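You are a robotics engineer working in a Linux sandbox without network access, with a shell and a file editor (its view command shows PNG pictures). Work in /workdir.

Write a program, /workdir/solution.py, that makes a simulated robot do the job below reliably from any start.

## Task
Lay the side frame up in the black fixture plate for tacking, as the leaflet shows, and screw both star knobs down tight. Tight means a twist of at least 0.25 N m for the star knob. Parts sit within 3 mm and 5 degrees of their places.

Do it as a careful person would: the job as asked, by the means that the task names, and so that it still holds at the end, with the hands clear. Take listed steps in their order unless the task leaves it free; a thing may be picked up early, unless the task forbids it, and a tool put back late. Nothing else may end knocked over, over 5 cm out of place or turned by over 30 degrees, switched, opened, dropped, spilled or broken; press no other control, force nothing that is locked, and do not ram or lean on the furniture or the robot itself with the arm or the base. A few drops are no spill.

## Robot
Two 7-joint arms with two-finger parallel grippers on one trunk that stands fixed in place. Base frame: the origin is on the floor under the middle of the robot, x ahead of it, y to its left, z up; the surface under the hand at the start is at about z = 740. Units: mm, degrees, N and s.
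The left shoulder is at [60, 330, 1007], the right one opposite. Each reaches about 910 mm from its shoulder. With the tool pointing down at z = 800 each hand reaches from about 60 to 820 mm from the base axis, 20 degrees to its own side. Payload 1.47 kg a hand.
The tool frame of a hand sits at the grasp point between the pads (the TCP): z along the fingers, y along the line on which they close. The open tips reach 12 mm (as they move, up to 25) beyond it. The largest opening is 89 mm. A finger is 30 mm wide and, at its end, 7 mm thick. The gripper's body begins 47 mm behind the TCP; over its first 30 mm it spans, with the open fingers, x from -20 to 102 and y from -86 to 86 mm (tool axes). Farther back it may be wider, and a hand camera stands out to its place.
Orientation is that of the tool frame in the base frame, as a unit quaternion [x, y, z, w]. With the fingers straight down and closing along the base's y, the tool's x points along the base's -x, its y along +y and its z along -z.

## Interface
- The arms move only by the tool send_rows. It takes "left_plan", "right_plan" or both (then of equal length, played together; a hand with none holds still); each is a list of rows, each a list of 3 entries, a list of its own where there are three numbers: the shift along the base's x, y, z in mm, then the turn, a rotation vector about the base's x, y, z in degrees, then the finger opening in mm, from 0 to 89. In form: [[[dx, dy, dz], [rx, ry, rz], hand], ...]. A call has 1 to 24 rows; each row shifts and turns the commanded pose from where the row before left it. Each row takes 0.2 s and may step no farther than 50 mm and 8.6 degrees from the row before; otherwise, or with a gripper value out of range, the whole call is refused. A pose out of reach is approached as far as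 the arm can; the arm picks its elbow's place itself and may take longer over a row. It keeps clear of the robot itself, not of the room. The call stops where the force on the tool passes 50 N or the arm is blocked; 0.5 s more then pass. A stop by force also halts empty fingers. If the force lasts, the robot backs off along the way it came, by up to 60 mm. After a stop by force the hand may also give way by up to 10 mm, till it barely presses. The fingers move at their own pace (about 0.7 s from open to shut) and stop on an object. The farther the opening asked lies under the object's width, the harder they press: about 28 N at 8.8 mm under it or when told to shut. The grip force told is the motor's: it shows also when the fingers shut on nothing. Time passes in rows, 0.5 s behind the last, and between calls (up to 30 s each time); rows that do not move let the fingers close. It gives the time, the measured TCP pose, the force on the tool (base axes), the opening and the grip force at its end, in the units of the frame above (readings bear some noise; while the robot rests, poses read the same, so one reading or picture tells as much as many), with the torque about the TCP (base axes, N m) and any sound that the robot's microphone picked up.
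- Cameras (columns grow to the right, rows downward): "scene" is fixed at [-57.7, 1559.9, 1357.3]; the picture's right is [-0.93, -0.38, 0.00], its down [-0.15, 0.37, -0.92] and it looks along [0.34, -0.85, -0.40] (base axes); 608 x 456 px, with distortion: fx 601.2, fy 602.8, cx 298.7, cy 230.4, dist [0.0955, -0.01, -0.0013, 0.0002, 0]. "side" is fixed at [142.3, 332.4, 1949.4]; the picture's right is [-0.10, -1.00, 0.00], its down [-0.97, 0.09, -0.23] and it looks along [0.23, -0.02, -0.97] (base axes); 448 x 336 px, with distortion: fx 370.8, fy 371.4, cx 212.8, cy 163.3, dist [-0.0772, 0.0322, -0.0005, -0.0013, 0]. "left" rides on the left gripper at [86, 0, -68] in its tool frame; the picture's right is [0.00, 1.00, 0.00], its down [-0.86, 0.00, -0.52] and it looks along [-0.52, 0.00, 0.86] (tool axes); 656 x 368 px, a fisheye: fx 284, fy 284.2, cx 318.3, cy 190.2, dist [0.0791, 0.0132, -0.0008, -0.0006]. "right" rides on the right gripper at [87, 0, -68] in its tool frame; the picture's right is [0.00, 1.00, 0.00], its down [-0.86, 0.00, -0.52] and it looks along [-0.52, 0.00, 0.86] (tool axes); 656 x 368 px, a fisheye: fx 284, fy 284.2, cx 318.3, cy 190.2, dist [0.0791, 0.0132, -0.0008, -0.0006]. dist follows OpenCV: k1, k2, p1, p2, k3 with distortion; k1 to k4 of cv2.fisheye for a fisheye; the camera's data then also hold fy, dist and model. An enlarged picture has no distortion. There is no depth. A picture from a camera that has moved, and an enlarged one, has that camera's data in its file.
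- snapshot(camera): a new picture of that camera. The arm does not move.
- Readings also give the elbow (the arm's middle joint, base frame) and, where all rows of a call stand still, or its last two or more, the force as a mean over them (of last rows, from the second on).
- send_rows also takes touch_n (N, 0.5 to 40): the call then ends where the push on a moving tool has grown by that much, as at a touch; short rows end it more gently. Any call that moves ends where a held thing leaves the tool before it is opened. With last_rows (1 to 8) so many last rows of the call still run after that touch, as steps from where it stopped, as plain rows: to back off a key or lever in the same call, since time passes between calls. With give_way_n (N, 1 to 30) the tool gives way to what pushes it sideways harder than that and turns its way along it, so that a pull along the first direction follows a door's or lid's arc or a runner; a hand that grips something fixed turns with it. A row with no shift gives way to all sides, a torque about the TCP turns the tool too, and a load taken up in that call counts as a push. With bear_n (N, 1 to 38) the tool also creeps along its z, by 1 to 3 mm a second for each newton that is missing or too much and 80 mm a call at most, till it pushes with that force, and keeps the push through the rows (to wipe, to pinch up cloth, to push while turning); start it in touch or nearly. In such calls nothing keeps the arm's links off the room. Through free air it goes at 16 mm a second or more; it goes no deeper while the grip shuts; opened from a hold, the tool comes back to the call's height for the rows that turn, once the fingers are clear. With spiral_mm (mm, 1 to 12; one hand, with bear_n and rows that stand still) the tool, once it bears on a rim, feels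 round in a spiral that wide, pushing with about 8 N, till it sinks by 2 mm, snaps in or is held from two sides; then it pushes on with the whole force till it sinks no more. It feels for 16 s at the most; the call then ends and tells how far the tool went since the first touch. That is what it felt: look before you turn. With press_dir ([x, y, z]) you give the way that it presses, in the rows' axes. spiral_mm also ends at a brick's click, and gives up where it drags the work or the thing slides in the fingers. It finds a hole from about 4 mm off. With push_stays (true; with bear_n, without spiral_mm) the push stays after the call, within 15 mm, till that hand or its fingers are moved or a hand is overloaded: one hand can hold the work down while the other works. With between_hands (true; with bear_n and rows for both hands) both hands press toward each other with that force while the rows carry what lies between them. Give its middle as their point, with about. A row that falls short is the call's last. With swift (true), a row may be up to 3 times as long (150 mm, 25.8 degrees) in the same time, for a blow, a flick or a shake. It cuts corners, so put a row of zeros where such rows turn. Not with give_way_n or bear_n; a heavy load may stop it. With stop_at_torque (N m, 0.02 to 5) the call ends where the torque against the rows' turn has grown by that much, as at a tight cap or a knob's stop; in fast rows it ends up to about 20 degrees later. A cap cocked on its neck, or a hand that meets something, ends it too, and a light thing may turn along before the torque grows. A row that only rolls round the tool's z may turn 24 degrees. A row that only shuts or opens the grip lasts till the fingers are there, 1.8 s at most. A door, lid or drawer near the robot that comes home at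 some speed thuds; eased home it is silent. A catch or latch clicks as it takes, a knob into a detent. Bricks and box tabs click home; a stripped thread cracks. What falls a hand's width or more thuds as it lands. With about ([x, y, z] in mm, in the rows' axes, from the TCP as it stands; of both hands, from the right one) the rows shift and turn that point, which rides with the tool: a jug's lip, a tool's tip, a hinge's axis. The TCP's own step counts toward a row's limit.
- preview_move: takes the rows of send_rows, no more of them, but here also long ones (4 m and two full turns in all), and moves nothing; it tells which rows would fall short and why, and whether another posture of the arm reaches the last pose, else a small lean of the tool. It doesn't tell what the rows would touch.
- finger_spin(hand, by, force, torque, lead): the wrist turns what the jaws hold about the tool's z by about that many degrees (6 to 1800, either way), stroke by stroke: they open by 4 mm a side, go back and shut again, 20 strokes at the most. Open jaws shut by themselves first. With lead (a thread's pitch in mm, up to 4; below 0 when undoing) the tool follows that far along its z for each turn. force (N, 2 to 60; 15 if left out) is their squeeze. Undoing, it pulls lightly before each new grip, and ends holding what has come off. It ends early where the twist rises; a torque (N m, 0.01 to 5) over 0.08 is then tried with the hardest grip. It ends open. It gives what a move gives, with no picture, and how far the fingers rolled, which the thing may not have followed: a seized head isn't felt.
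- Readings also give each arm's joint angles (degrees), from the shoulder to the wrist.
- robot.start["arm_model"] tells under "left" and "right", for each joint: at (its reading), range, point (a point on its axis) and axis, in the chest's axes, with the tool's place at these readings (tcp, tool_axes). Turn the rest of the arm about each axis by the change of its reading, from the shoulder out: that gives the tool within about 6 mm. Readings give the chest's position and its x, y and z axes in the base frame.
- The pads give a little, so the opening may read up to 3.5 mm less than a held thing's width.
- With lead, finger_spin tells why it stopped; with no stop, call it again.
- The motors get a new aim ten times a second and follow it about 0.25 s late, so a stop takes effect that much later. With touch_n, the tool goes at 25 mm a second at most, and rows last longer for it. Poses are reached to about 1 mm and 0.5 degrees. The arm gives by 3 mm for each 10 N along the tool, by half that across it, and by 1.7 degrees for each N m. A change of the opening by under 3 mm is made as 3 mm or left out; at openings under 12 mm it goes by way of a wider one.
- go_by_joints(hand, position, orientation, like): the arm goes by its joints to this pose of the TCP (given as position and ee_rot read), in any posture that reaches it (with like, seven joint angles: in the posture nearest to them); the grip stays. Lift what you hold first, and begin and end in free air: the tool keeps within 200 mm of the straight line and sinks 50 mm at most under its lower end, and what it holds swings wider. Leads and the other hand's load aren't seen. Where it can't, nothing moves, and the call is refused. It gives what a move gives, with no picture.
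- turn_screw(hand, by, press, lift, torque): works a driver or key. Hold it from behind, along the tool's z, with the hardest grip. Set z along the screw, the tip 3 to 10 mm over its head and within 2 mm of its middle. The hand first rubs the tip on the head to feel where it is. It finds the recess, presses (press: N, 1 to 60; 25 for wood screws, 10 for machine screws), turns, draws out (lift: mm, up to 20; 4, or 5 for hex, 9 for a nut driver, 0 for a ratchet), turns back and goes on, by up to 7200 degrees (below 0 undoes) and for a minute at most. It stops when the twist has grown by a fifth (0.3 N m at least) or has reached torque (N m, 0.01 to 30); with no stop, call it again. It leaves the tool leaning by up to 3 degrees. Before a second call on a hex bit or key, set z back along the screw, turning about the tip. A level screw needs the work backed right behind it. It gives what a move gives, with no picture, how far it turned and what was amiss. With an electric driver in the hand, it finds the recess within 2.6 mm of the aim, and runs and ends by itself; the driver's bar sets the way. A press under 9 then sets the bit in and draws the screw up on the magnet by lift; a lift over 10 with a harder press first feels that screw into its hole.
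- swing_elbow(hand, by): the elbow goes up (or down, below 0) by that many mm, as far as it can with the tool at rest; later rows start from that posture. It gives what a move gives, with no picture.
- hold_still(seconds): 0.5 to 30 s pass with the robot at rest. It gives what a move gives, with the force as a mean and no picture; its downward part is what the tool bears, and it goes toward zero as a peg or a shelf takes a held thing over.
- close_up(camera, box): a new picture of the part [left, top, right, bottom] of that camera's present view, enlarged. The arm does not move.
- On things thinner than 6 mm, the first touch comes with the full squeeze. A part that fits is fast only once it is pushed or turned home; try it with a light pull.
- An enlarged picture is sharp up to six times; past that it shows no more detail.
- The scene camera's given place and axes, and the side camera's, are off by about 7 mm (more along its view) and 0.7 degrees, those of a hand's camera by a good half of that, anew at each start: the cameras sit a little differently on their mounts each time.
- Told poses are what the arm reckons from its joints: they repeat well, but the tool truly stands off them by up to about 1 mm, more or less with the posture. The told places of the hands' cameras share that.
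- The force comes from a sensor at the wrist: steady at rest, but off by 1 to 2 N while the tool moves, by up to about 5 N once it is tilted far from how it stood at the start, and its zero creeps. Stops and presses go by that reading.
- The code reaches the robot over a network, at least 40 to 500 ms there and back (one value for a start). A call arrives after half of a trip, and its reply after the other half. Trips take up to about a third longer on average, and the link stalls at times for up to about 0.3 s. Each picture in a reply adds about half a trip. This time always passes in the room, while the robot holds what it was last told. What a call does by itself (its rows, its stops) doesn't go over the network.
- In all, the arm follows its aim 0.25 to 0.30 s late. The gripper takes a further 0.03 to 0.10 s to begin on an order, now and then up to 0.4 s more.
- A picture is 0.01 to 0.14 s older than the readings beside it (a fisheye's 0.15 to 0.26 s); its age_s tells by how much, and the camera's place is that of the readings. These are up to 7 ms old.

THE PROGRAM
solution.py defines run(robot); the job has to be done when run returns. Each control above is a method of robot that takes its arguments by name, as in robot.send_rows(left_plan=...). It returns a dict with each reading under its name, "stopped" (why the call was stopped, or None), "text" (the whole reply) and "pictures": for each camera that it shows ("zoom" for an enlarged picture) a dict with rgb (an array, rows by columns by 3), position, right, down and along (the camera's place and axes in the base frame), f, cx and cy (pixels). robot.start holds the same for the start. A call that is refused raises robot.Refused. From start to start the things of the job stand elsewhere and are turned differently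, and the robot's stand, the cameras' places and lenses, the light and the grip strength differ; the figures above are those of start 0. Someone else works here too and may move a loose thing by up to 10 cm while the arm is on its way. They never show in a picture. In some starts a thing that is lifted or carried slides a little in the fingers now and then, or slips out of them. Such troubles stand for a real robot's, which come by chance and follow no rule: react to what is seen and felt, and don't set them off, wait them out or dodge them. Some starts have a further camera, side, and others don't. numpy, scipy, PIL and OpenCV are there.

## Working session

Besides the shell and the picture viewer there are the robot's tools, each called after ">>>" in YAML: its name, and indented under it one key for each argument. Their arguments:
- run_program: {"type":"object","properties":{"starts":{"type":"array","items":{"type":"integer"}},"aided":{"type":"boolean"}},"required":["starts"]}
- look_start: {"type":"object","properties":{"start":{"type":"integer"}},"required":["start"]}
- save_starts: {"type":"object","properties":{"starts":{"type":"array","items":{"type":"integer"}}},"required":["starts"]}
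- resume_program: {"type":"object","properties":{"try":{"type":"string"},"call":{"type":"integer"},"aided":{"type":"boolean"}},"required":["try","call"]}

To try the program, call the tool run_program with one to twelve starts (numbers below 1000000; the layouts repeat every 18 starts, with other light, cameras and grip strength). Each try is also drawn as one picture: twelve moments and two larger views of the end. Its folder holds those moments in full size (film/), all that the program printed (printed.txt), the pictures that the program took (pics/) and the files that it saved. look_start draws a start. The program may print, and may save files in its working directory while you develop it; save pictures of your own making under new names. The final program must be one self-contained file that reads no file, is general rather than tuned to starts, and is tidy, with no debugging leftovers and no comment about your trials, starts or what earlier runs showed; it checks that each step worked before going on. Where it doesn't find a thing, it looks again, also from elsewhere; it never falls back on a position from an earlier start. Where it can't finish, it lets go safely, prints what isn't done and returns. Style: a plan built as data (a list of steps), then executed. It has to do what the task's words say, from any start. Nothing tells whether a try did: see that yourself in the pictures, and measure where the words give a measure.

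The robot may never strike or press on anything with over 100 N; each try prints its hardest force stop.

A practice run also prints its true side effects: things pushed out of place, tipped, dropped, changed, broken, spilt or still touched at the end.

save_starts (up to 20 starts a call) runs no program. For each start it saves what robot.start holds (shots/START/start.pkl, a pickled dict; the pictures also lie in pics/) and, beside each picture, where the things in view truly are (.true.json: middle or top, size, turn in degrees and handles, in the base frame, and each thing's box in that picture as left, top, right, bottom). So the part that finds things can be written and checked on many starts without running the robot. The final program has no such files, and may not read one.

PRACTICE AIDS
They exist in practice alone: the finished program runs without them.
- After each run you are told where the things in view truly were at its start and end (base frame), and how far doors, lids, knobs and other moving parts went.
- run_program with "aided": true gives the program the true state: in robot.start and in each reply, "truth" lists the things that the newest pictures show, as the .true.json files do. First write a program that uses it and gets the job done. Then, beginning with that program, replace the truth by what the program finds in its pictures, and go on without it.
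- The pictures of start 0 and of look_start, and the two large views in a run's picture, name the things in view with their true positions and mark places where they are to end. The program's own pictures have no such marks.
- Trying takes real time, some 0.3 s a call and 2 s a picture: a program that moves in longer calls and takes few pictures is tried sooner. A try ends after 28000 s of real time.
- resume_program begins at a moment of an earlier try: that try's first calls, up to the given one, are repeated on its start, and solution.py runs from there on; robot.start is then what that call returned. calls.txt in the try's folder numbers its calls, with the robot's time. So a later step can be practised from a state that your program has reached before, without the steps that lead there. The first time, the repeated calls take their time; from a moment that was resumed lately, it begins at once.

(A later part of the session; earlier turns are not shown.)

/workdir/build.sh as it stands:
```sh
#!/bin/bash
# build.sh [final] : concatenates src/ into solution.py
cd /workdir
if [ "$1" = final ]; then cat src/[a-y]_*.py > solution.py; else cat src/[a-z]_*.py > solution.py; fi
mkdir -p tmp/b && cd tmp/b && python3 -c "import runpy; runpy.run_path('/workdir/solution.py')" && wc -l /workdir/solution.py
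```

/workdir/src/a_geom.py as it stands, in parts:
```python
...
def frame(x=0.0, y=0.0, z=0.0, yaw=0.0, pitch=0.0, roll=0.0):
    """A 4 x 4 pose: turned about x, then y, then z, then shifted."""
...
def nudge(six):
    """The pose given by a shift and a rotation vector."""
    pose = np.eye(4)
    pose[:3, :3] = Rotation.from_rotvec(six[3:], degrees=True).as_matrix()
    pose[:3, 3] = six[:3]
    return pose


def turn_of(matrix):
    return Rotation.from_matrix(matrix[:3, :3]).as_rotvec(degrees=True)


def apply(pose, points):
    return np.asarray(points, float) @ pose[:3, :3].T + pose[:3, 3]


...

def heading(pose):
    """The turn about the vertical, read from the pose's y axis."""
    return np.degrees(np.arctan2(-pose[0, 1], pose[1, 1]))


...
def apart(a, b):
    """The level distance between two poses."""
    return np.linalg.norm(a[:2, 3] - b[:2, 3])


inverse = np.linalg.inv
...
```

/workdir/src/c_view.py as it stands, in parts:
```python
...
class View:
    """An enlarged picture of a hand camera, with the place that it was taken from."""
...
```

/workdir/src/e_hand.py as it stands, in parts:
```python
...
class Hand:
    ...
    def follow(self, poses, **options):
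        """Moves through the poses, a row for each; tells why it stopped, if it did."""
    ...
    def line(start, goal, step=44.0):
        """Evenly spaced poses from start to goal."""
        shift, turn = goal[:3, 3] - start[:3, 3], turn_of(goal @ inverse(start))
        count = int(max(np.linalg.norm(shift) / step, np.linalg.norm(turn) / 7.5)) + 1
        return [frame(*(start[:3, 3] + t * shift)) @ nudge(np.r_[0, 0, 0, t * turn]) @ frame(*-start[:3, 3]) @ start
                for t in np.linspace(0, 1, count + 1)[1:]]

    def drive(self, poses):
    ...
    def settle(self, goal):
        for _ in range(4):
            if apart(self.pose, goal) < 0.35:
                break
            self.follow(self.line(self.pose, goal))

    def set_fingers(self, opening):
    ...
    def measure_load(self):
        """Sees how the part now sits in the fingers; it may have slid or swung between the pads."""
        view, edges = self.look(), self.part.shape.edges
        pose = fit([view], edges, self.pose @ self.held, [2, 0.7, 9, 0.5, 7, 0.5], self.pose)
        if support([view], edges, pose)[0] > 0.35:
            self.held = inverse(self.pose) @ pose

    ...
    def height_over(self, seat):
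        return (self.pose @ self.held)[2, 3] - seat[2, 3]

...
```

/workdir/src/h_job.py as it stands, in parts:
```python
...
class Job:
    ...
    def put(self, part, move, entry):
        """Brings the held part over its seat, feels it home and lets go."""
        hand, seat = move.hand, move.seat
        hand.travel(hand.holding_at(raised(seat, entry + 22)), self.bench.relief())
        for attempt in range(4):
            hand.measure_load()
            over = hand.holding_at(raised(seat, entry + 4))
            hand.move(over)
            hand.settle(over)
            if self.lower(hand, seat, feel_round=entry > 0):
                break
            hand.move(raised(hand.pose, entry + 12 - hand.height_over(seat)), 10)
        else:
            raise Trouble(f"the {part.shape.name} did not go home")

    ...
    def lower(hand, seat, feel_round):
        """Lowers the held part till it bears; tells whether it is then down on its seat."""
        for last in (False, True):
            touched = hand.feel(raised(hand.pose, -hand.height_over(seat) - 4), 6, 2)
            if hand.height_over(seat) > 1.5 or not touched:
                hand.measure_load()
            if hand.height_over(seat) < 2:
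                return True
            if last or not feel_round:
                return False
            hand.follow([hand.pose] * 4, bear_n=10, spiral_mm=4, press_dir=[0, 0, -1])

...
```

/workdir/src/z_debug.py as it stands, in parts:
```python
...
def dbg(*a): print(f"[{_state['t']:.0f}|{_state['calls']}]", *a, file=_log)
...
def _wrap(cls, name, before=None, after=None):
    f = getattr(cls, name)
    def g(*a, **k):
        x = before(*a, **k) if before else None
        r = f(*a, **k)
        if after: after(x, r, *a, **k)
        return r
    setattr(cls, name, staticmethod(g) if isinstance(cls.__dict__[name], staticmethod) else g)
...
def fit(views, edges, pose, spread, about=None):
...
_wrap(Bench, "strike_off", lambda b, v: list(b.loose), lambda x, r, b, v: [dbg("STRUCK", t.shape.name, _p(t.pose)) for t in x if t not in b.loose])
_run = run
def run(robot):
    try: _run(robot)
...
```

View /workdir/tmp/b.png

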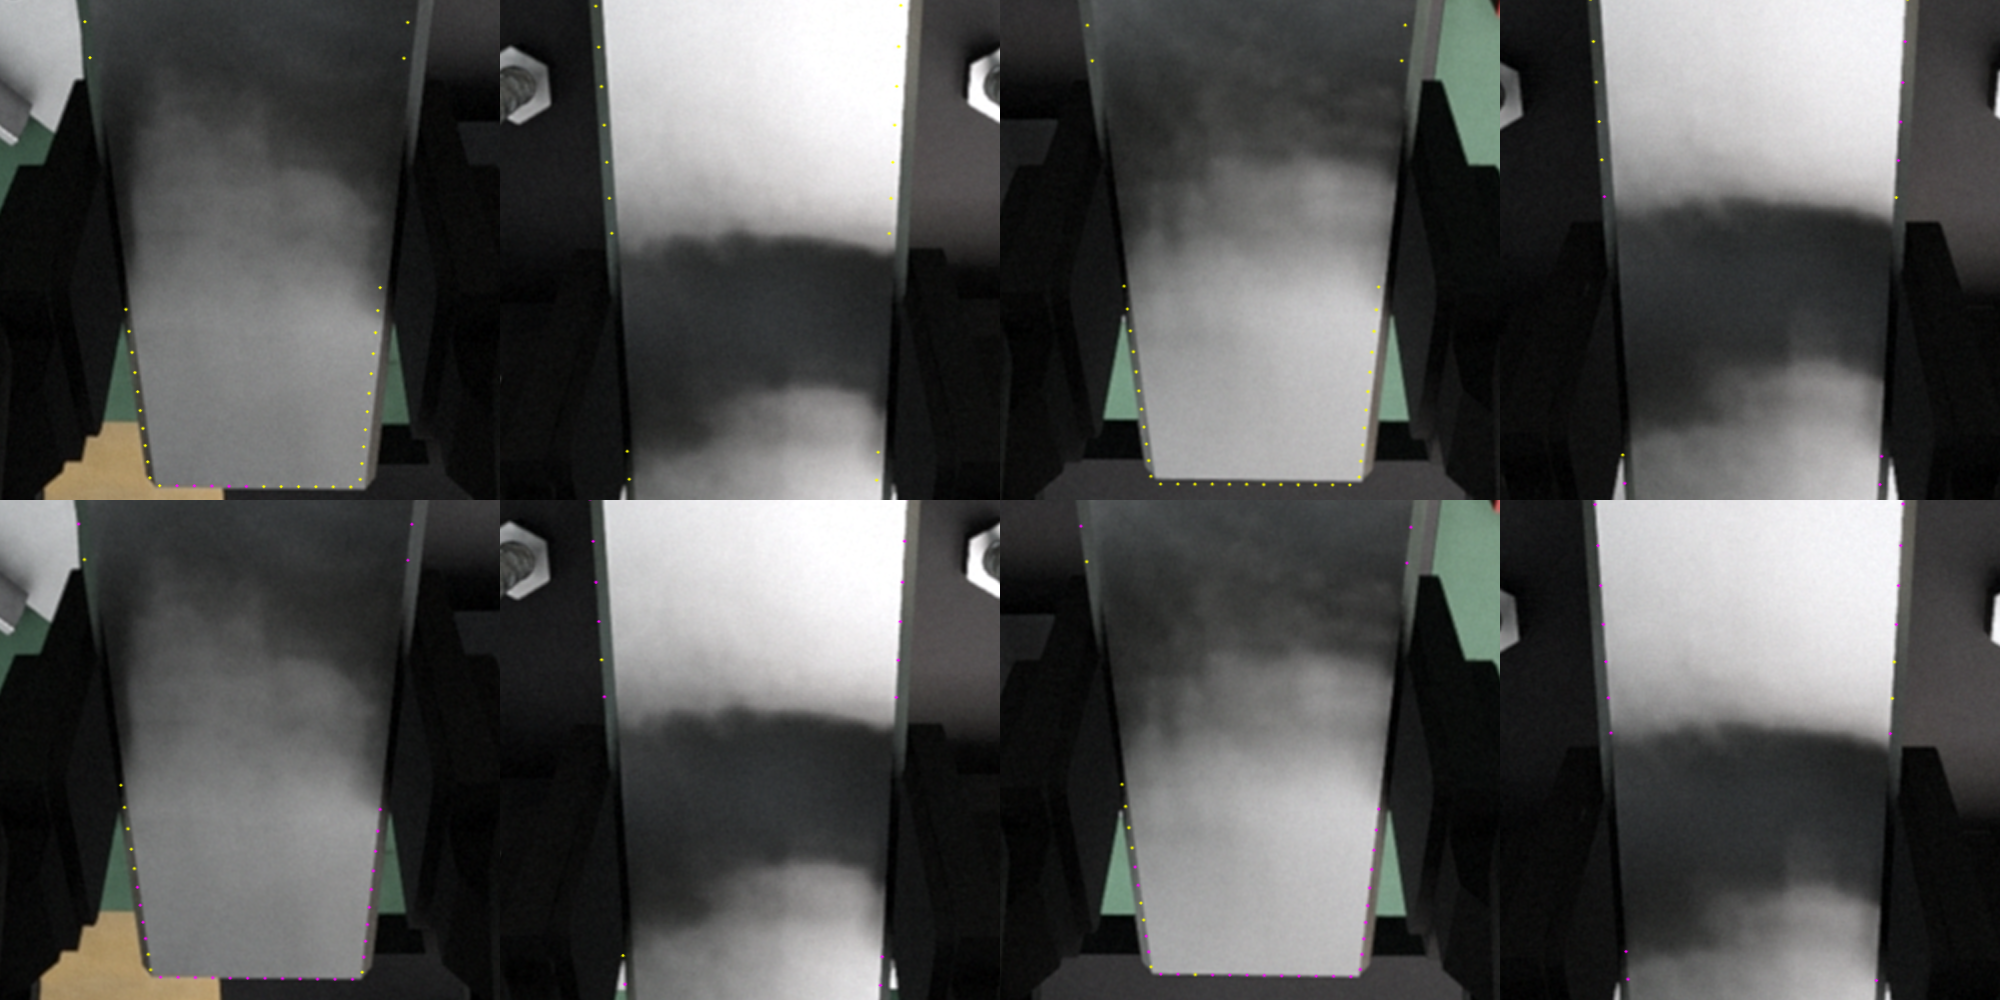

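View /workdir/tmp/a.png

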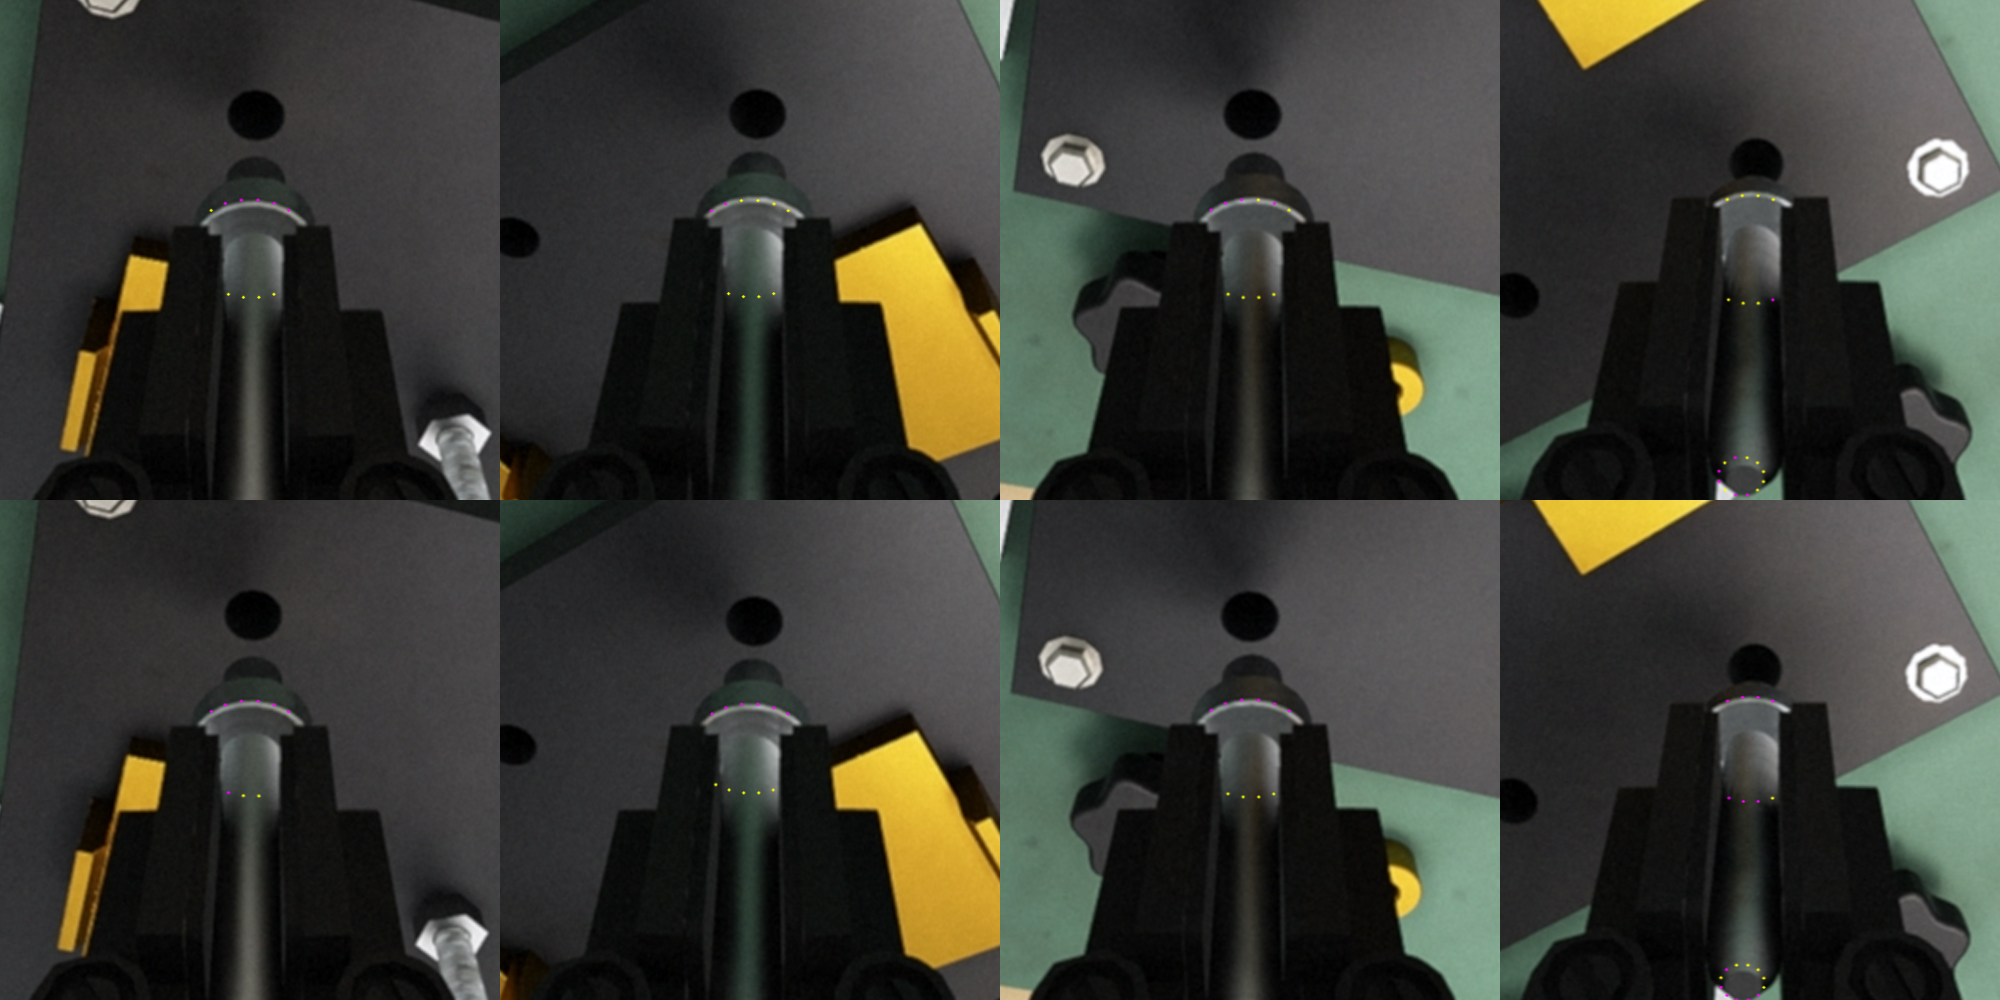

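```bash
cd /workdir && python3 - <<'E'
import re
def sub(path, a, b):
    s=open(path).read(); assert a in s, a; open(path,'w').write(s.replace(a,b))
sub('src/e_hand.py','''        for _ in range(4):
            if apart(self.pose, goal) < 0.35:
                break
            self.follow(self.line(self.pose, goal))
''','''        """Creeps up to the goal by halves, since small steps overshoot."""
        for _ in range(3):
            if apart(self.pose, goal) < 0.45:
                break
            self.follow([between(self.pose, goal, 0.5)])
''')
sub('src/e_hand.py','''        shift, turn = goal[:3, 3] - start[:3, 3], turn_of(goal @ inverse(start))
        count = int(max(np.linalg.norm(shift) / step, np.linalg.norm(turn) / 7.5)) + 1
        return [frame(*(start[:3, 3] + t * shift)) @ nudge(np.r_[0, 0, 0, t * turn]) @ frame(*-start[:3, 3]) @ start
                for t in np.linspace(0, 1, count + 1)[1:]]
''','''        shift, turn = goal[:3, 3] - start[:3, 3], turn_of(goal @ inverse(start))
        count = int(max(np.linalg.norm(shift) / step, np.linalg.norm(turn) / 7.5)) + 1
        return [between(start, goal, share) for share in np.linspace(0, 1, count + 1)[1:]]
''')
sub('src/a_geom.py','''def heading(pose):''','''def between(start, goal, share):
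    step = inverse(start) @ goal
    return start @ nudge(share * np.r_[step[:3, 3], turn_of(step)])


def heading(pose):''')
sub('src/e_hand.py','''        pose = fit([view], edges, self.pose @ self.held, [2, 0.7, 9, 0.5, 7, 0.5], self.pose)
''','''        pose = fit([view], edges, self.pose @ self.held, [0, 0, 9, 0, 0, 0])
''')
sub('src/h_job.py','''            hand.measure_load()
            over =''','''            over =''')
sub('src/h_job.py','''            if hand.height_over(seat) > 1.5 or not touched:
                hand.measure_load()
            if hand.height_over(seat) < 2:
''','''            if hand.height_over(seat) > 3 or not touched:
                hand.measure_load()
            if hand.height_over(seat) < 5:
''')
s=open('src/z_debug.py').read()
s=s.replace('_run = run\n','''_loads = open("loads.pkl", "wb")
def _spy(h, tag):
    if h.held is None: return
    r = h.robot.close_up(camera=h.side, box=[144, 0, 512, 368])
    v = View(r["pictures"]["zoom"], h.pose, h.gap, h.mount)
    mid = apply(h.pose @ h.held, (h.part.shape.corners.min(0) + h.part.shape.corners.max(0)) / 2)
    tr = r.get("truth")
    _pk.dump((tag, h.part.shape.name, v.number, h.pose, h.held, tr), _loads); _loads.flush()
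    dbg("SPY", tag, h.part.shape.name, v.number, mid)
_wrap(Hand, "grasp", None, lambda x, r, h, *a: _spy(h, "grasp"))
_wrap(Job, "lower", lambda h, *a, **k: _spy(h, "over"))
_run = run
''')
open('src/z_debug.py','w').write(s)
E
./build.sh; cat tr.py; python3 - <<'E'
import json,glob
f=sorted(glob.glob('/workdir/shots/0/pics/*right*.true.json'))[0]
print(open(f).read()[:700])
E
```

```text
1320 /workdir/solution.py
import json,glob,pickle,collections
def truth(s):
    T={}
    for f in glob.glob(f'shots/{s}/pics/*.true.json'):
        for t in json.load(open(f))['things']:
            T[(t['name'],tuple(t['centre']))]=t
    return list(T.values())
if __name__=='__main__':
  by=collections.defaultdict(list)
  for s in range(18):
    st=pickle.load(open(f'shots/{s}/start.pkl','rb'))
    T=truth(s)
    print(s,len(T),st['left_position'],st['right_position'],st['chest position'],st['left_joint angles'],list(st['pictures']))
    for t in T: by[t['name']].append((s,t['centre'],t['yaw'],t['size'],t['tilt']))
  for n,v in by.items():
    import numpy as np
    c=np.array([x[1] for x in v])
    print(n,len(v),c.min(0),c.max(0),set(tuple(x[3]) for x in v),set(x[4] for x in v))
    print('  ',[(x[0],int(x[1][0]),int(x[1][1]),int(x[2])) for x in v])
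  print(st.keys()); print(st['pictures']['left'].keys())
{"time_s": 0.0, "things": [{"name": "locating pin", "centre": [652.0, -133.0, 782.0], "size": [22.0, 22.0, 84.0], "yaw": 151.0, "tilt": 0, "foot_top_z": [740.0, 824.0], "box": [293, 221, 305, 252]}, {"name": "corner gusset", "centre": [282.0, 575.0, 751.0], "size": [80.0, 80.0, 22.0], "yaw": 131.0, "tilt": 0, "foot_top_z": [740.0, 762.0], "box": [612, 38, 649, 84]}, {"name": "locating pin", "centre": [377.0, -133.0, 782.0], "size": [22.0, 22.0, 84.0], "yaw": -85.0, "tilt": 0, "foot_top_z": [740.0, 824.0], "box": [286, 81, 301, 100]}, {"name": "corner gusset", "centre": [406.0, 538.0, 751.0], "size": [80.0, 80.0, 22.0], "yaw": -94.0, "tilt": 0, "foot_top_z": [740.0, 762.0], "box": [593, 111, 
```

>>> run_program:
  starts: [0,1,2,3]
  aided: true

```text
start 0: the program ran to its end; ended at 1096 s after 591 calls; force stops 0; side effects: none; picture: runs/013_start0/film.png
truly, at the start (base frame, mm): locating pin middle [652.0, -133.0, 782.0], turned 151.0 degrees; corner gusset middle [282.0, 575.0, 751.0], turned 131.0 degrees; locating pin middle [377.0, -133.0, 782.0], turned -85.0 degrees; corner gusset middle [406.0, 538.0, 751.0], turned -94.0 degrees; locating pin middle [643.0, 16.0, 782.0], turned 176.0 degrees; corner gusset middle [566.0, 553.0, 751.0], turned -90.0 degrees; locating pin middle [361.0, -89.0, 782.0], turned 118.0 degrees; corner gusset middle [299.0, 275.0, 751.0], turned 116.0 degrees; short cross tube middle [279.0, 55.0, 760.0], turned -24.0 degrees; short cross tube middle [317.0, -34.0, 760.0], turned 5.0 degrees; short cross tube middle [255.0, -172.0, 760.0], turned -69.0 degrees; drilled rail middle [389.0, 816.0, 760.0], turned 172.0 degrees; clamp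 bar middle [419.0, -4.0, 747.0], turned -95.0 degrees; thrust collar middle [457.0, 650.0, 746.0], turned 3.0 degrees; drilled rail middle [413.0, 728.0, 760.0], turned -1.0 degrees; clamp bar middle [473.0, -54.0, 747.0], turned -93.0 degrees
truly, at the end (base frame, mm): locating pin middle [375.0, 160.0, 789.0], turned 166.0 degrees; corner gusset middle [395.0, 421.0, 824.0], turned 90.0 degrees; locating pin middle [535.0, 160.0, 789.0], turned -52.0 degrees; corner gusset middle [515.0, 421.0, 824.0], turned 0.0 degrees; locating pin middle [535.0, 440.0, 789.0], turned -149.0 degrees; corner gusset middle [516.0, 181.0, 824.0], turned -90.0 degrees; locating pin middle [375.0, 441.0, 789.0], turned -165.0 degrees; corner gusset middle [396.0, 180.0, 824.0], turned -180.0 degrees; short cross tube middle [456.0, 300.0, 793.0], turned 1.0 degrees; short cross tube middle [456.0, 160.0, 793.0], turned 0.0 degrees; short cross tube middle [456.0, 441.0, 793.0], turned 0.0 degrees; drilled rail middle [374.0, 301.0, 793.0], turned 90.0 degrees; clamp bar middle [456.0, 239.0, 820.0], turned 0.0 degrees; thrust collar middle [455.0, 363.0, 833.0], turned -28.0 degrees; drilled rail middle [536.0, 300.0, 793.0], turned -90.0 degrees; clamp bar middle [456.0, 362.0, 820.0], turned 0.0 degrees

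start 1: the program ran to its end; ended at 156 s after 72 calls; force stops 0; side effects: none; picture: runs/013_start1/film.png
truly, at the start (base frame, mm): locating pin middle [613.0, -160.0, 782.0], turned -148.0 degrees; corner gusset middle [286.0, 496.0, 751.0], turned -87.0 degrees; locating pin middle [578.0, 17.0, 782.0], turned -173.0 degrees; corner gusset middle [400.0, 518.0, 751.0], turned -90.0 degrees; locating pin middle [650.0, -12.0, 782.0], turned -23.0 degrees; corner gusset middle [536.0, 499.0, 751.0], turned 110.0 degrees; locating pin middle [300.0, -110.0, 782.0], turned 85.0 degrees; corner gusset middle [296.0, 267.0, 751.0], turned 168.0 degrees; short cross tube middle [295.0, -4.0, 760.0], turned -169.0 degrees; short cross tube middle [387.0, -306.0, 760.0], turned -157.0 degrees; short cross tube middle [407.0, -221.0, 760.0], turned -179.0 degrees; drilled rail middle [393.0, 619.0, 760.0], turned -1.0 degrees; clamp bar middle [407.0, -81.0, 747.0], turned -94.0 degrees; thrust collar middle [205.0, 340.0, 746.0], turned -19.0 degrees; drilled rail middle [396.0, 724.0, 760.0], turned -16.0 degrees; clamp bar middle [471.0, -62.0, 747.0], turned -80.0 degrees
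truly, at the end (base frame, mm): locating pin middle [613.0, -160.0, 782.0], turned -148.0 degrees; corner gusset middle [286.0, 496.0, 751.0], turned -87.0 degrees; locating pin middle [578.0, 17.0, 782.0], turned -173.0 degrees; corner gusset middle [400.0, 518.0, 751.0], turned -90.0 degrees; locating pin middle [535.0, 391.0, 789.0], turned 8.0 degrees; corner gusset middle [536.0, 499.0, 751.0], turned 110.0 degrees; locating pin middle [300.0, -110.0, 782.0], turned 85.0 degrees; corner gusset middle [296.0, 267.0, 751.0], turned 168.0 degrees; short cross tube middle [295.0, -4.0, 760.0], turned -169.0 degrees; short cross tube middle [387.0, -306.0, 760.0], turned -157.0 degrees; short cross tube middle [407.0, -221.0, 760.0], turned -179.0 degrees; drilled rail middle [393.0, 619.0, 760.0], turned -1.0 degrees; clamp bar middle [407.0, -81.0, 747.0], turned -94.0 degrees; thrust collar middle [205.0, 340.0, 746.0], turned -19.0 degrees; drilled rail middle [396.0, 724.0, 760.0], turned -16.0 degrees; clamp bar middle [471.0, -62.0, 747.0], turned -80.0 degrees
CRASH f.robot.send_rows(**{self.side + "_plan": rows}, **options))
                        ~~~~~~~~~~~~~~~~~~~~^^^^^^^^^^^^^^^^^^^^^^^^^^^^^^^^^^^^^^^^^^
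           ~~~~~~~~~~~~^^
Refused: row 3 steps farther than a row can; nothing moved

start 2: the program ran to its end; ended at 283 s after 143 calls; force stops 0; side effects: fx pin3 is still touched; picture: runs/013_start2/film.png
truly, at the start (base frame, mm): locating pin middle [360.0, 42.0, 782.0], turned 161.0 degrees; corner gusset middle [262.0, 514.0, 751.0], turned -99.0 degrees; locating pin middle [567.0, 41.0, 782.0], turned -155.0 degrees; corner gusset middle [390.0, 492.0, 751.0], turned -71.0 degrees; locating pin middle [413.0, -221.0, 782.0], turned -1.0 degrees; corner gusset middle [576.0, 514.0, 751.0], turned -110.0 degrees; locating pin middle [635.0, -171.0, 782.0], turned -29.0 degrees; corner gusset middle [233.0, 237.0, 751.0], turned -35.0 degrees; short cross tube middle [214.0, 35.0, 760.0], turned 85.0 degrees; short cross tube middle [289.0, -43.0, 760.0], turned 92.0 degrees; short cross tube middle [318.0, -295.0, 760.0], turned 7.0 degrees; drilled rail middle [475.0, 608.0, 760.0], turned 0.0 degrees; clamp bar middle [423.0, -92.0, 747.0], turned -83.0 degrees; thrust collar middle [320.0, 330.0, 746.0], turned -2.0 degrees; drilled rail middle [456.0, 693.0, 760.0], turned -5.0 degrees; clamp bar middle [482.0, -53.0, 747.0], turned -91.0 degrees
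truly, at the end (base frame, mm): locating pin middle [535.0, 390.0, 789.0], turned -155.0 degrees; corner gusset middle [262.0, 514.0, 751.0], turned -99.0 degrees; locating pin middle [374.0, 390.0, 789.0], turned -100.0 degrees; corner gusset middle [390.0, 492.0, 751.0], turned -71.0 degrees; locating pin middle [535.0, 110.0, 789.0], turned 29.0 degrees; corner gusset middle [576.0, 514.0, 751.0], turned -110.0 degrees; locating pin middle [635.0, -171.0, 782.0], turned -29.0 degrees; corner gusset middle [233.0, 237.0, 751.0], turned -35.0 degrees; short cross tube middle [214.0, 35.0, 760.0], turned 85.0 degrees; short cross tube middle [289.0, -43.0, 760.0], turned 92.0 degrees; short cross tube middle [318.0, -295.0, 760.0], turned 7.0 degrees; drilled rail middle [475.0, 608.0, 760.0], turned 0.0 degrees; clamp bar middle [423.0, -92.0, 747.0], turned -83.0 degrees; thrust collar middle [320.0, 330.0, 746.0], turned -2.0 degrees; drilled rail middle [456.0, 693.0, 760.0], turned -5.0 degrees; clamp bar middle [482.0, -53.0, 747.0], turned -91.0 degrees
pin at (-80, 140) on the plate: the pin slipped out of the fingers
CRASH f.robot.send_rows(**{self.side + "_plan": rows}, **options))
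                        ~~~~~~~~~~~~~~~~~~~~^^^^^^^^^^^^^^^^^^^^^^^^^^^^^^^^^^^^^^^^^^
           ~~~~~~~~~~~~^^
Refused: row 5 steps farther than a row can; nothing moved

start 3: the program ran to its end; ended at 1110 s after 612 calls; force stops 0; side effects: none; picture: runs/013_start3/film.png
truly, at the start (base frame, mm): locating pin middle [510.0, -71.0, 782.0], turned 91.0 degrees; corner gusset middle [387.0, 535.0, 751.0], turned -93.0 degrees; locating pin middle [767.0, -118.0, 782.0], turned -139.0 degrees; corner gusset middle [490.0, 491.0, 751.0], turned -86.0 degrees; locating pin middle [703.0, 38.0, 782.0], turned -73.0 degrees; corner gusset middle [619.0, 504.0, 751.0], turned 155.0 degrees; locating pin middle [625.0, -221.0, 782.0], turned 130.0 degrees; corner gusset middle [358.0, 243.0, 751.0], turned -135.0 degrees; short cross tube middle [368.0, -16.0, 760.0], turned 0.0 degrees; short cross tube middle [415.0, -80.0, 760.0], turned 0.0 degrees; short cross tube middle [467.0, -141.0, 760.0], turned 2.0 degrees; drilled rail middle [505.0, 610.0, 760.0], turned 0.0 degrees; clamp bar middle [528.0, 33.0, 747.0], turned 178.0 degrees; thrust collar middle [342.0, 344.0, 746.0], turned -85.0 degrees; drilled rail middle [539.0, 732.0, 760.0], turned 10.0 degrees; clamp bar middle [572.0, -80.0, 747.0], turned -90.0 degrees
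truly, at the end (base frame, mm): locating pin middle [635.0, 391.0, 789.0], turned 135.0 degrees; corner gusset middle [616.0, 370.0, 824.0], turned 0.0 degrees; locating pin middle [475.0, 110.0, 789.0], turned -105.0 degrees; corner gusset middle [495.0, 131.0, 824.0], turned 179.0 degrees; locating pin middle [635.0, 111.0, 789.0], turned -75.0 degrees; corner gusset middle [496.0, 371.0, 824.0], turned 90.0 degrees; locating pin middle [475.0, 391.0, 789.0], turned -140.0 degrees; corner gusset middle [617.0, 133.0, 824.0], turned -96.0 degrees; short cross tube middle [556.0, 390.0, 793.0], turned 0.0 degrees; short cross tube middle [554.0, 111.0, 793.0], turned 1.0 degrees; short cross tube middle [556.0, 250.0, 793.0], turned 0.0 degrees; drilled rail middle [475.0, 251.0, 793.0], turned -90.0 degrees; clamp bar middle [556.0, 189.0, 820.0], turned 0.0 degrees; thrust collar middle [555.0, 312.0, 833.0], turned -101.0 degrees; drilled rail middle [636.0, 251.0, 793.0], turned -90.0 degrees; clamp bar middle [556.0, 312.0, 820.0], turned 0.0 degrees
clamp bar at (0, -62) on the plate: the fingers met something on their way to the clamp bar
clamp bar at (0, -62) on the plate: the fingers met something on their way to the clamp bar
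clamp bar at (0, -62) on the plate: the fingers met something on their way to the clamp bar
```

View /workdir/runs/013_start0/film.png

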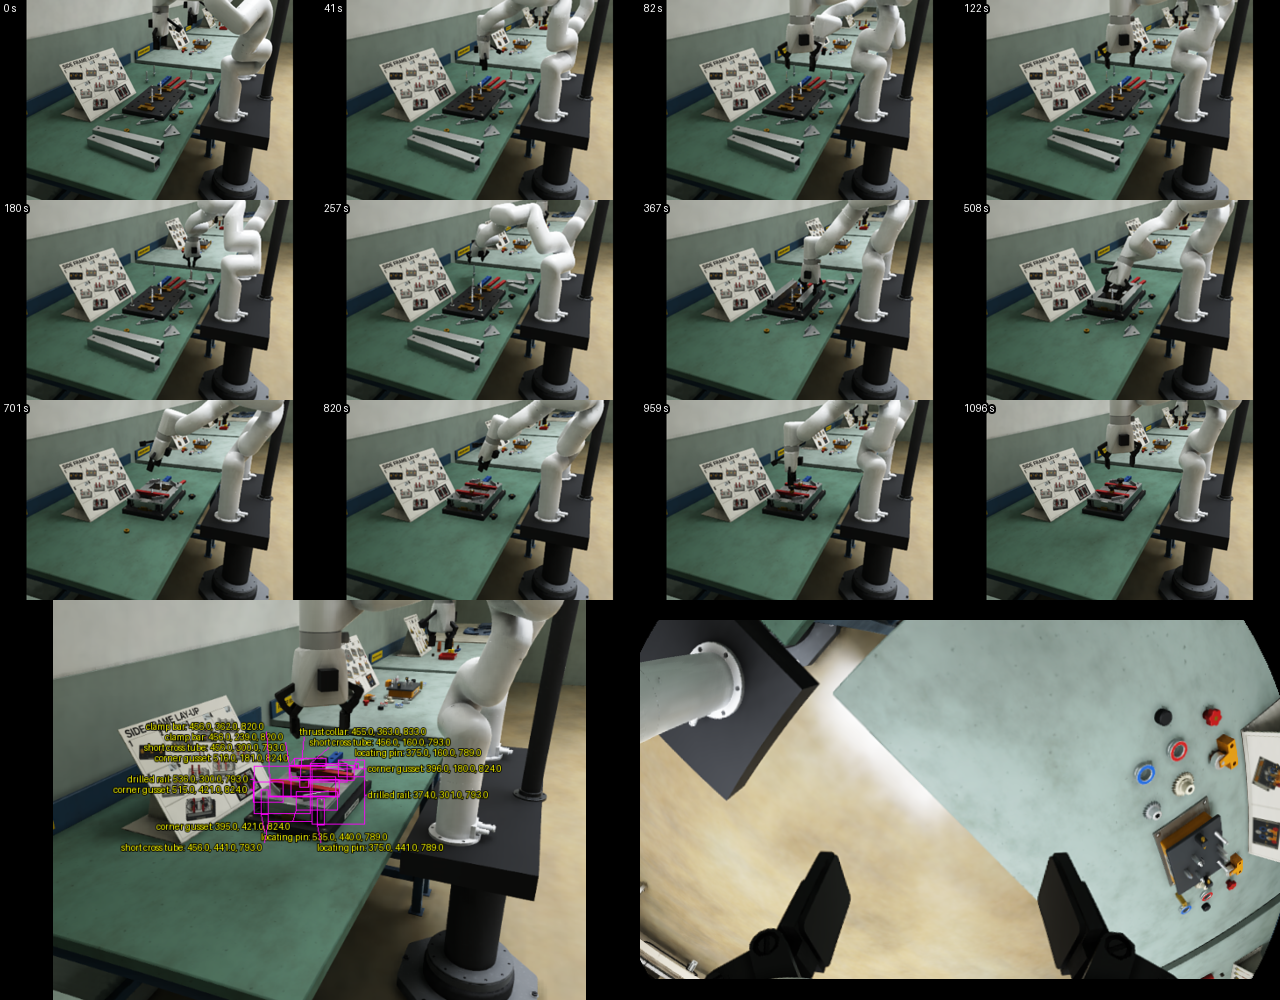

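```bash
cd /workdir; for s in 0 3; do echo == $s; grep "LOWER\|SCREW\|RECOVER\|DRIVE\|check\|measure\|FERRY\|right" runs/013_start$s/trace.txt | cut -c1-130; done; tail -22 runs/013_start1/trace.txt | grep File; ls runs/013_start0; cat runs/013_start0/printed.txt
```

```text
== 0
[155|69] LOWER pin True off [-0.77  0.29 -0.4   0.13  0.1   0.16] F [-0.2 -0.6  1. ]
[165|76] FIT check PIN view 20 d [-0.02 -0.28  0.    0.    0.    0.  ] sup [0.67 1.  ]
[198|94] LOWER pin True off [ 0.03  0.29  0.1  -0.08 -0.14 -0.04] F [-0.5  0.1  0.4]
[206|99] FIT check PIN view 25 d [-0.11 -0.39  0.    0.    0.   -0.  ] sup [0.61 1.  ]
[240|118] LOWER pin True off [ 0.05  0.29 -0.6   0.34 -0.04 -0.07] F [-0.2  0.2  0. ]
[251|125] FIT check PIN view 30 d [-0.27 -0.28  0.    0.    0.    0.  ] sup [0.69 1.  ]
[278|138] LOWER pin True off [-0.43  0.48 -0.1  -0.01 -0.03  0.54] F [-0.8  0.5  0.6]
[284|143] FIT check PIN view 35 d [-0.38  0.06  0.    0.    0.   -0.  ] sup [0.61 1.  ]
[322|162] LOWER rail True off [-0.44 -0.6   0.3  -0.24  0.08 -0.02] F [-0.5  0.3 -2.9]
[328|167] FIT check RAIL view 40 d [ 0.31 -0.81  0.    0.    0.   -0.03] sup [0.76 1.  ]
[370|189] LOWER rail True off [ 0.03 -0.92  0.4   0.    0.16 -0.18] F [-0.6  0.1 -2.8]
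[376|194] FIT check RAIL view 45 d [ 0.22 -0.98  0.    0.    0.   -0.07] sup [0.89 1.  ]
[411|211] LOWER cross tube True off [-0.26  0.16  0.    0.11  0.11  0.44] F [-1.2 -0.3  0.9]
[420|218] FIT check TUBE view 50 d [-0.7  -0.16  0.    0.    0.    0.39] sup [0.9 1. ]
[448|234] FIT measure_load TUBE view 55 d [-0.    0.   -0.32 -0.   -0.   -0.  ] sup [0.56 0.79]
[454|236] LOWER cross tube True off [-0.47  0.7  -0.34 -0.   -0.46  0.56] F [-0.9  0.2  0.5]
[463|243] FIT check TUBE view 56 d [-1.18  0.1   0.    0.    0.    0.51] sup [0.99 1.  ]
[495|260] LOWER cross tube True off [-0.35  0.54  0.4   0.23 -0.11 -0.13] F [-0.9  0.1  0.9]
[504|267] FIT check TUBE view 61 d [-1.53  0.25  0.    0.    0.    0.04] sup [0.74 1.  ]
[533|283] LOWER gusset True off [-0.32  0.24 -0.02 -0.11 -0.04  0.21] F [-0.8 -0.2  0.2]
[539|288] FIT check GUSSET view 66 d [-0.95  0.37  0.    0.    0.    0.16] sup [0.79 1.  ]
[570|306] LOWER gusset True off [-0.78  0.19  0.11  0.26  0.02 -0.1 ] F [-0.5  0.   0.2]
[579|313] FIT check GUSSET view 71 d [-0.91 -0.47  0.    0.    0.   -0.05] sup [0.72 1.  ]
[611|333] LOWER gusset True off [-0.    0.76 -0.1   0.    0.    0.12] F [-0.6 -0.2  0.1]
[618|338] FIT check GUSSET view 76 d [-0.33  0.67  0.    0.    0.    0.14] sup [0.77 1.  ]
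[653|356] LOWER gusset True off [ 0.27 -0.41  0.16  0.19 -0.01  0.08] F [-0.2 -0.2  0.5]
[660|361] FIT check GUSSET view 81 d [ 0.14 -0.56  0.    0.    0.    0.08] sup [0.7 1. ]
[692|379] LOWER clamp bar True off [-0.44  0.57 -0.3   0.    0.11 -0.02] F [-0.7 -0.3 -0.1]
[701|386] FIT check BAR view 86 d [-0.53 -0.07  0.    0.    0.   -0.01] sup [0.78 1.  ]
[733|404] LOWER clamp bar True off [-0.23  0.36 -0.1  -0.23 -0.23  0.21] F [-0.7 -0.4  0. ]
[740|409] FIT check BAR view 91 d [-0.41 -0.09  0.    0.    0.    0.24] sup [0.73 1.  ]
[773|427] LOWER collar True off [-0.49 -0.03 -0.5   0.    0.   -0.2 ] F [-1.   0.   0.6]
[779|432] FIT check COLLAR view 96 d [-0.14 -0.09  0.    0.    0.    0.  ] sup [0.62 1.  ]
[813|449] LOWER collar True off [-0.23 -0.26  1.69 -0.03 -0.17 -0.12] F [-0.8 -0.1  0.3]
[822|456] FIT check COLLAR view 101 d [-0.26 -0.34  0.    0.    0.   -0.  ] sup [0.9 1. ]
[856|475] LOWER star knob True off [ 0.66  0.29 -0.3   0.06 -0.1  -0.02] F [-0.8 -0.2  0.5]
[956|521] SCREW 2271.677702608251
[965|528] FIT check KNOB view 106 d [-0.05 -0.5   0.    0.    0.   10.03] sup [0.62 0.6 ]
[996|546] LOWER star knob True off [ 0.94 -0.03 -1.3  -0.1  -0.06 -0.02] F [-0.2 -0.5  0.7]
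[1083|585] SCREW 2122.389390763136
[1092|592] FIT check KNOB view 111 d [ -0.3    0.34   0.     0.     0.   -22.87] sup [0.62 0.6 ]
== 3
[146|69] LOWER pin True off [-0.38 -0.09 -0.    0.   -0.11  0.03] F [0.3 0.1 0.1]
[153|74] FIT check PIN view 20 d [-0.12 -0.28  0.    0.    0.   -0.  ] sup [0.64 1.  ]
[179|90] LOWER pin True off [-0.46  0.12  0.   -0.03  0.11 -0.02] F [-0.4  0.2  0. ]
[185|95] FIT check PIN view 25 d [-0.38 -0.04  0.    0.    0.   -0.  ] sup [0.69 1.  ]
[213|109] LOWER pin True off [ 0.32  0.39  0.98  0.23 -0.19  0.16] F [0.4 0.5 0.3]
[222|116] FIT check PIN view 30 d [ 0.01  0.48  0.    0.    0.   -0.  ] sup [0.72 1.  ]
[254|138] FIT measure_load PIN view 35 d [-0.   0.   3.2  0.  -0.   0. ] sup [0.4  0.56]
[274|141] FIT measure_load PIN view 36 d [-0.    0.   -0.33 -0.   -0.    0.  ] sup [0.4  0.56]
[274|141] LOWER pin True off [0.11 0.39 2.79 0.33 1.01 1.12] F [0.9 0.6 0.2]
[282|146] FIT check PIN view 37 d [ 0.15  0.38  0.    0.    0.   -0.  ] sup [0.72 1.  ]
[317|162] LOWER rail True off [ 0.35  0.59 -0.1  -0.    0.16  0.07] F [ 0.3  0.4 -2.6]
[326|169] FIT check RAIL view 42 d [ 1.16 -0.59 -0.    0.    0.   -0.08] sup [0.85 1.  ]
[363|189] LOWER rail True off [ 0.56  0.79  0.1   0.   -0.16  0.31] F [ 0.6  0.  -3.5]
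[369|194] FIT check RAIL view 47 d [ 0.95 -0.15  0.    0.    0.    0.13] sup [0.84 1.  ]
[405|214] LOWER cross tube True off [-0.48 -0.07  0.   -0.11  0.11 -0.08] F [0.1 0.1 0.3]
[414|221] FIT check TUBE view 52 d [-0.68  0.19  0.    0.    0.   -0.1 ] sup [0.9 1. ]
[444|236] LOWER cross tube True off [-1.17  0.49 -0.14  0.11  0.23 -0.19] F [0.2 0.  0. ]
[450|241] FIT check TUBE view 57 d [-0.67  0.1   0.    0.    0.   -0.2 ] sup [0.9 1. ]
[482|260] LOWER cross tube True off [-0.1  -0.27  0.4  -0.11  0.11  0.03] F [0.5 0.4 0.7]
[488|265] FIT check TUBE view 62 d [-0.04 -0.19  0.    0.    0.    0.12] sup [0.81 1.  ]
[516|281] LOWER gusset True off [-0.33  0.23 -0.34 -0.17  0.28  0.39] F [0.1 0.1 0.7]
[525|288] FIT check GUSSET view 67 d [-1.06  1.26  0.    0.    0.    0.19] sup [0.76 1.  ]
[554|306] FIT measure_load GUSSET view 72 d [ 0.    0.   -3.16  0.    0.    0.  ] sup [0.39 0.68]
[554|306] LOWER gusset True off [-0.05  0.41 -3.64  0.06 -0.15 -0.18] F [-1.3  0.5  5. ]
[565|313] FIT check GUSSET view 73 d [-0.94  0.54  0.    0.    0.   -0.32] sup [0.74 1.  ]
[591|328] LOWER gusset True off [-0.45  0.2   0.44 -0.02  0.26  0.07] F [ 0.  -0.5  0.5]
[600|335] FIT check GUSSET view 78 d [-0.25  0.51  0.    0.    0.    0.25] sup [0.7 1. ]
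[623|348] LOWER gusset True off [ 0.18 -0.97  0.09 -0.36 -0.03 -0.03] F [0.5 0.1 0.1]
[632|355] FIT check GUSSET view 83 d [ 0.48 -0.01  0.    0.    0.    0.06] sup [0.67 1.  ]
[662|372] LOWER clamp bar True off [-0.5   0.1   0.2  -0.23  0.23  0.15] F [0.2 0.4 0.4]
[670|379] FIT check BAR view 88 d [-0.19 -0.22  0.    0.    0.    0.21] sup [0.72 1.  ]
[688|386] RECOVER the fingers met something on their way to the clamp bar
[706|395] RECOVER the fingers met something on their way to the clamp bar
[724|404] RECOVER the fingers met something on their way to the clamp bar
[763|424] LOWER clamp bar True off [ 0.34  0.06 -0.19 -0.11  0.11  0.15] F [0.1 0.2 0.6]
[769|429] FIT check BAR view 99 d [-0.06 -0.3   0.    0.    0.    0.16] sup [0.8 1. ]
[801|445] LOWER collar True off [-0.24  0.52 -0.3   0.   -0.11  0.03] F [0.1 0.3 0.2]
[810|452] FIT check COLLAR view 104 d [-0.18  0.66  0.    0.    0.   -0.  ] sup [0.83 1.  ]
[843|468] LOWER collar True off [ 0.72  0.08 -0.14 -0.02  0.26  0.05] F [0.  0.3 0.4]
[850|473] FIT check COLLAR view 109 d [ 0.22  0.73  0.    0.    0.   -0.  ] sup [0.83 1.  ]
[879|490] LOWER star knob True off [-0.34 -0.53 -0.7  -0.06  0.1   0.4 ] F [ 1.   0.1 -2.1]
[969|536] SCREW 2120.1266549100083
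[974|541] FIT check KNOB view 114 d [ -0.52   0.29   0.     0.     0.   -20.32] sup [0.62 0.6 ]
[1006|562] LOWER star knob True off [ 0.43 -0.63 -1.2  -0.26 -0.02 -0.26] F [ 0.3 -0.6  0. ]
[1095|606] SCREW 2137.324177912952
[1106|613] FIT check KNOB view 119 d [-0.43  0.34  0.    0.    0.   28.39] sup [0.51 0.6 ]
  File "solution.py", line 730, in look_at
  File "solution.py", line 701, in travel
  File "solution.py", line 1265, in _d
  File "solution.py", line 645, in drive
  File "solution.py", line 631, in follow
calls.txt
film
film.png
fits.pkl
loads.pkl
pics
printed.txt
solution.py
trace.txt
views.pkl
```

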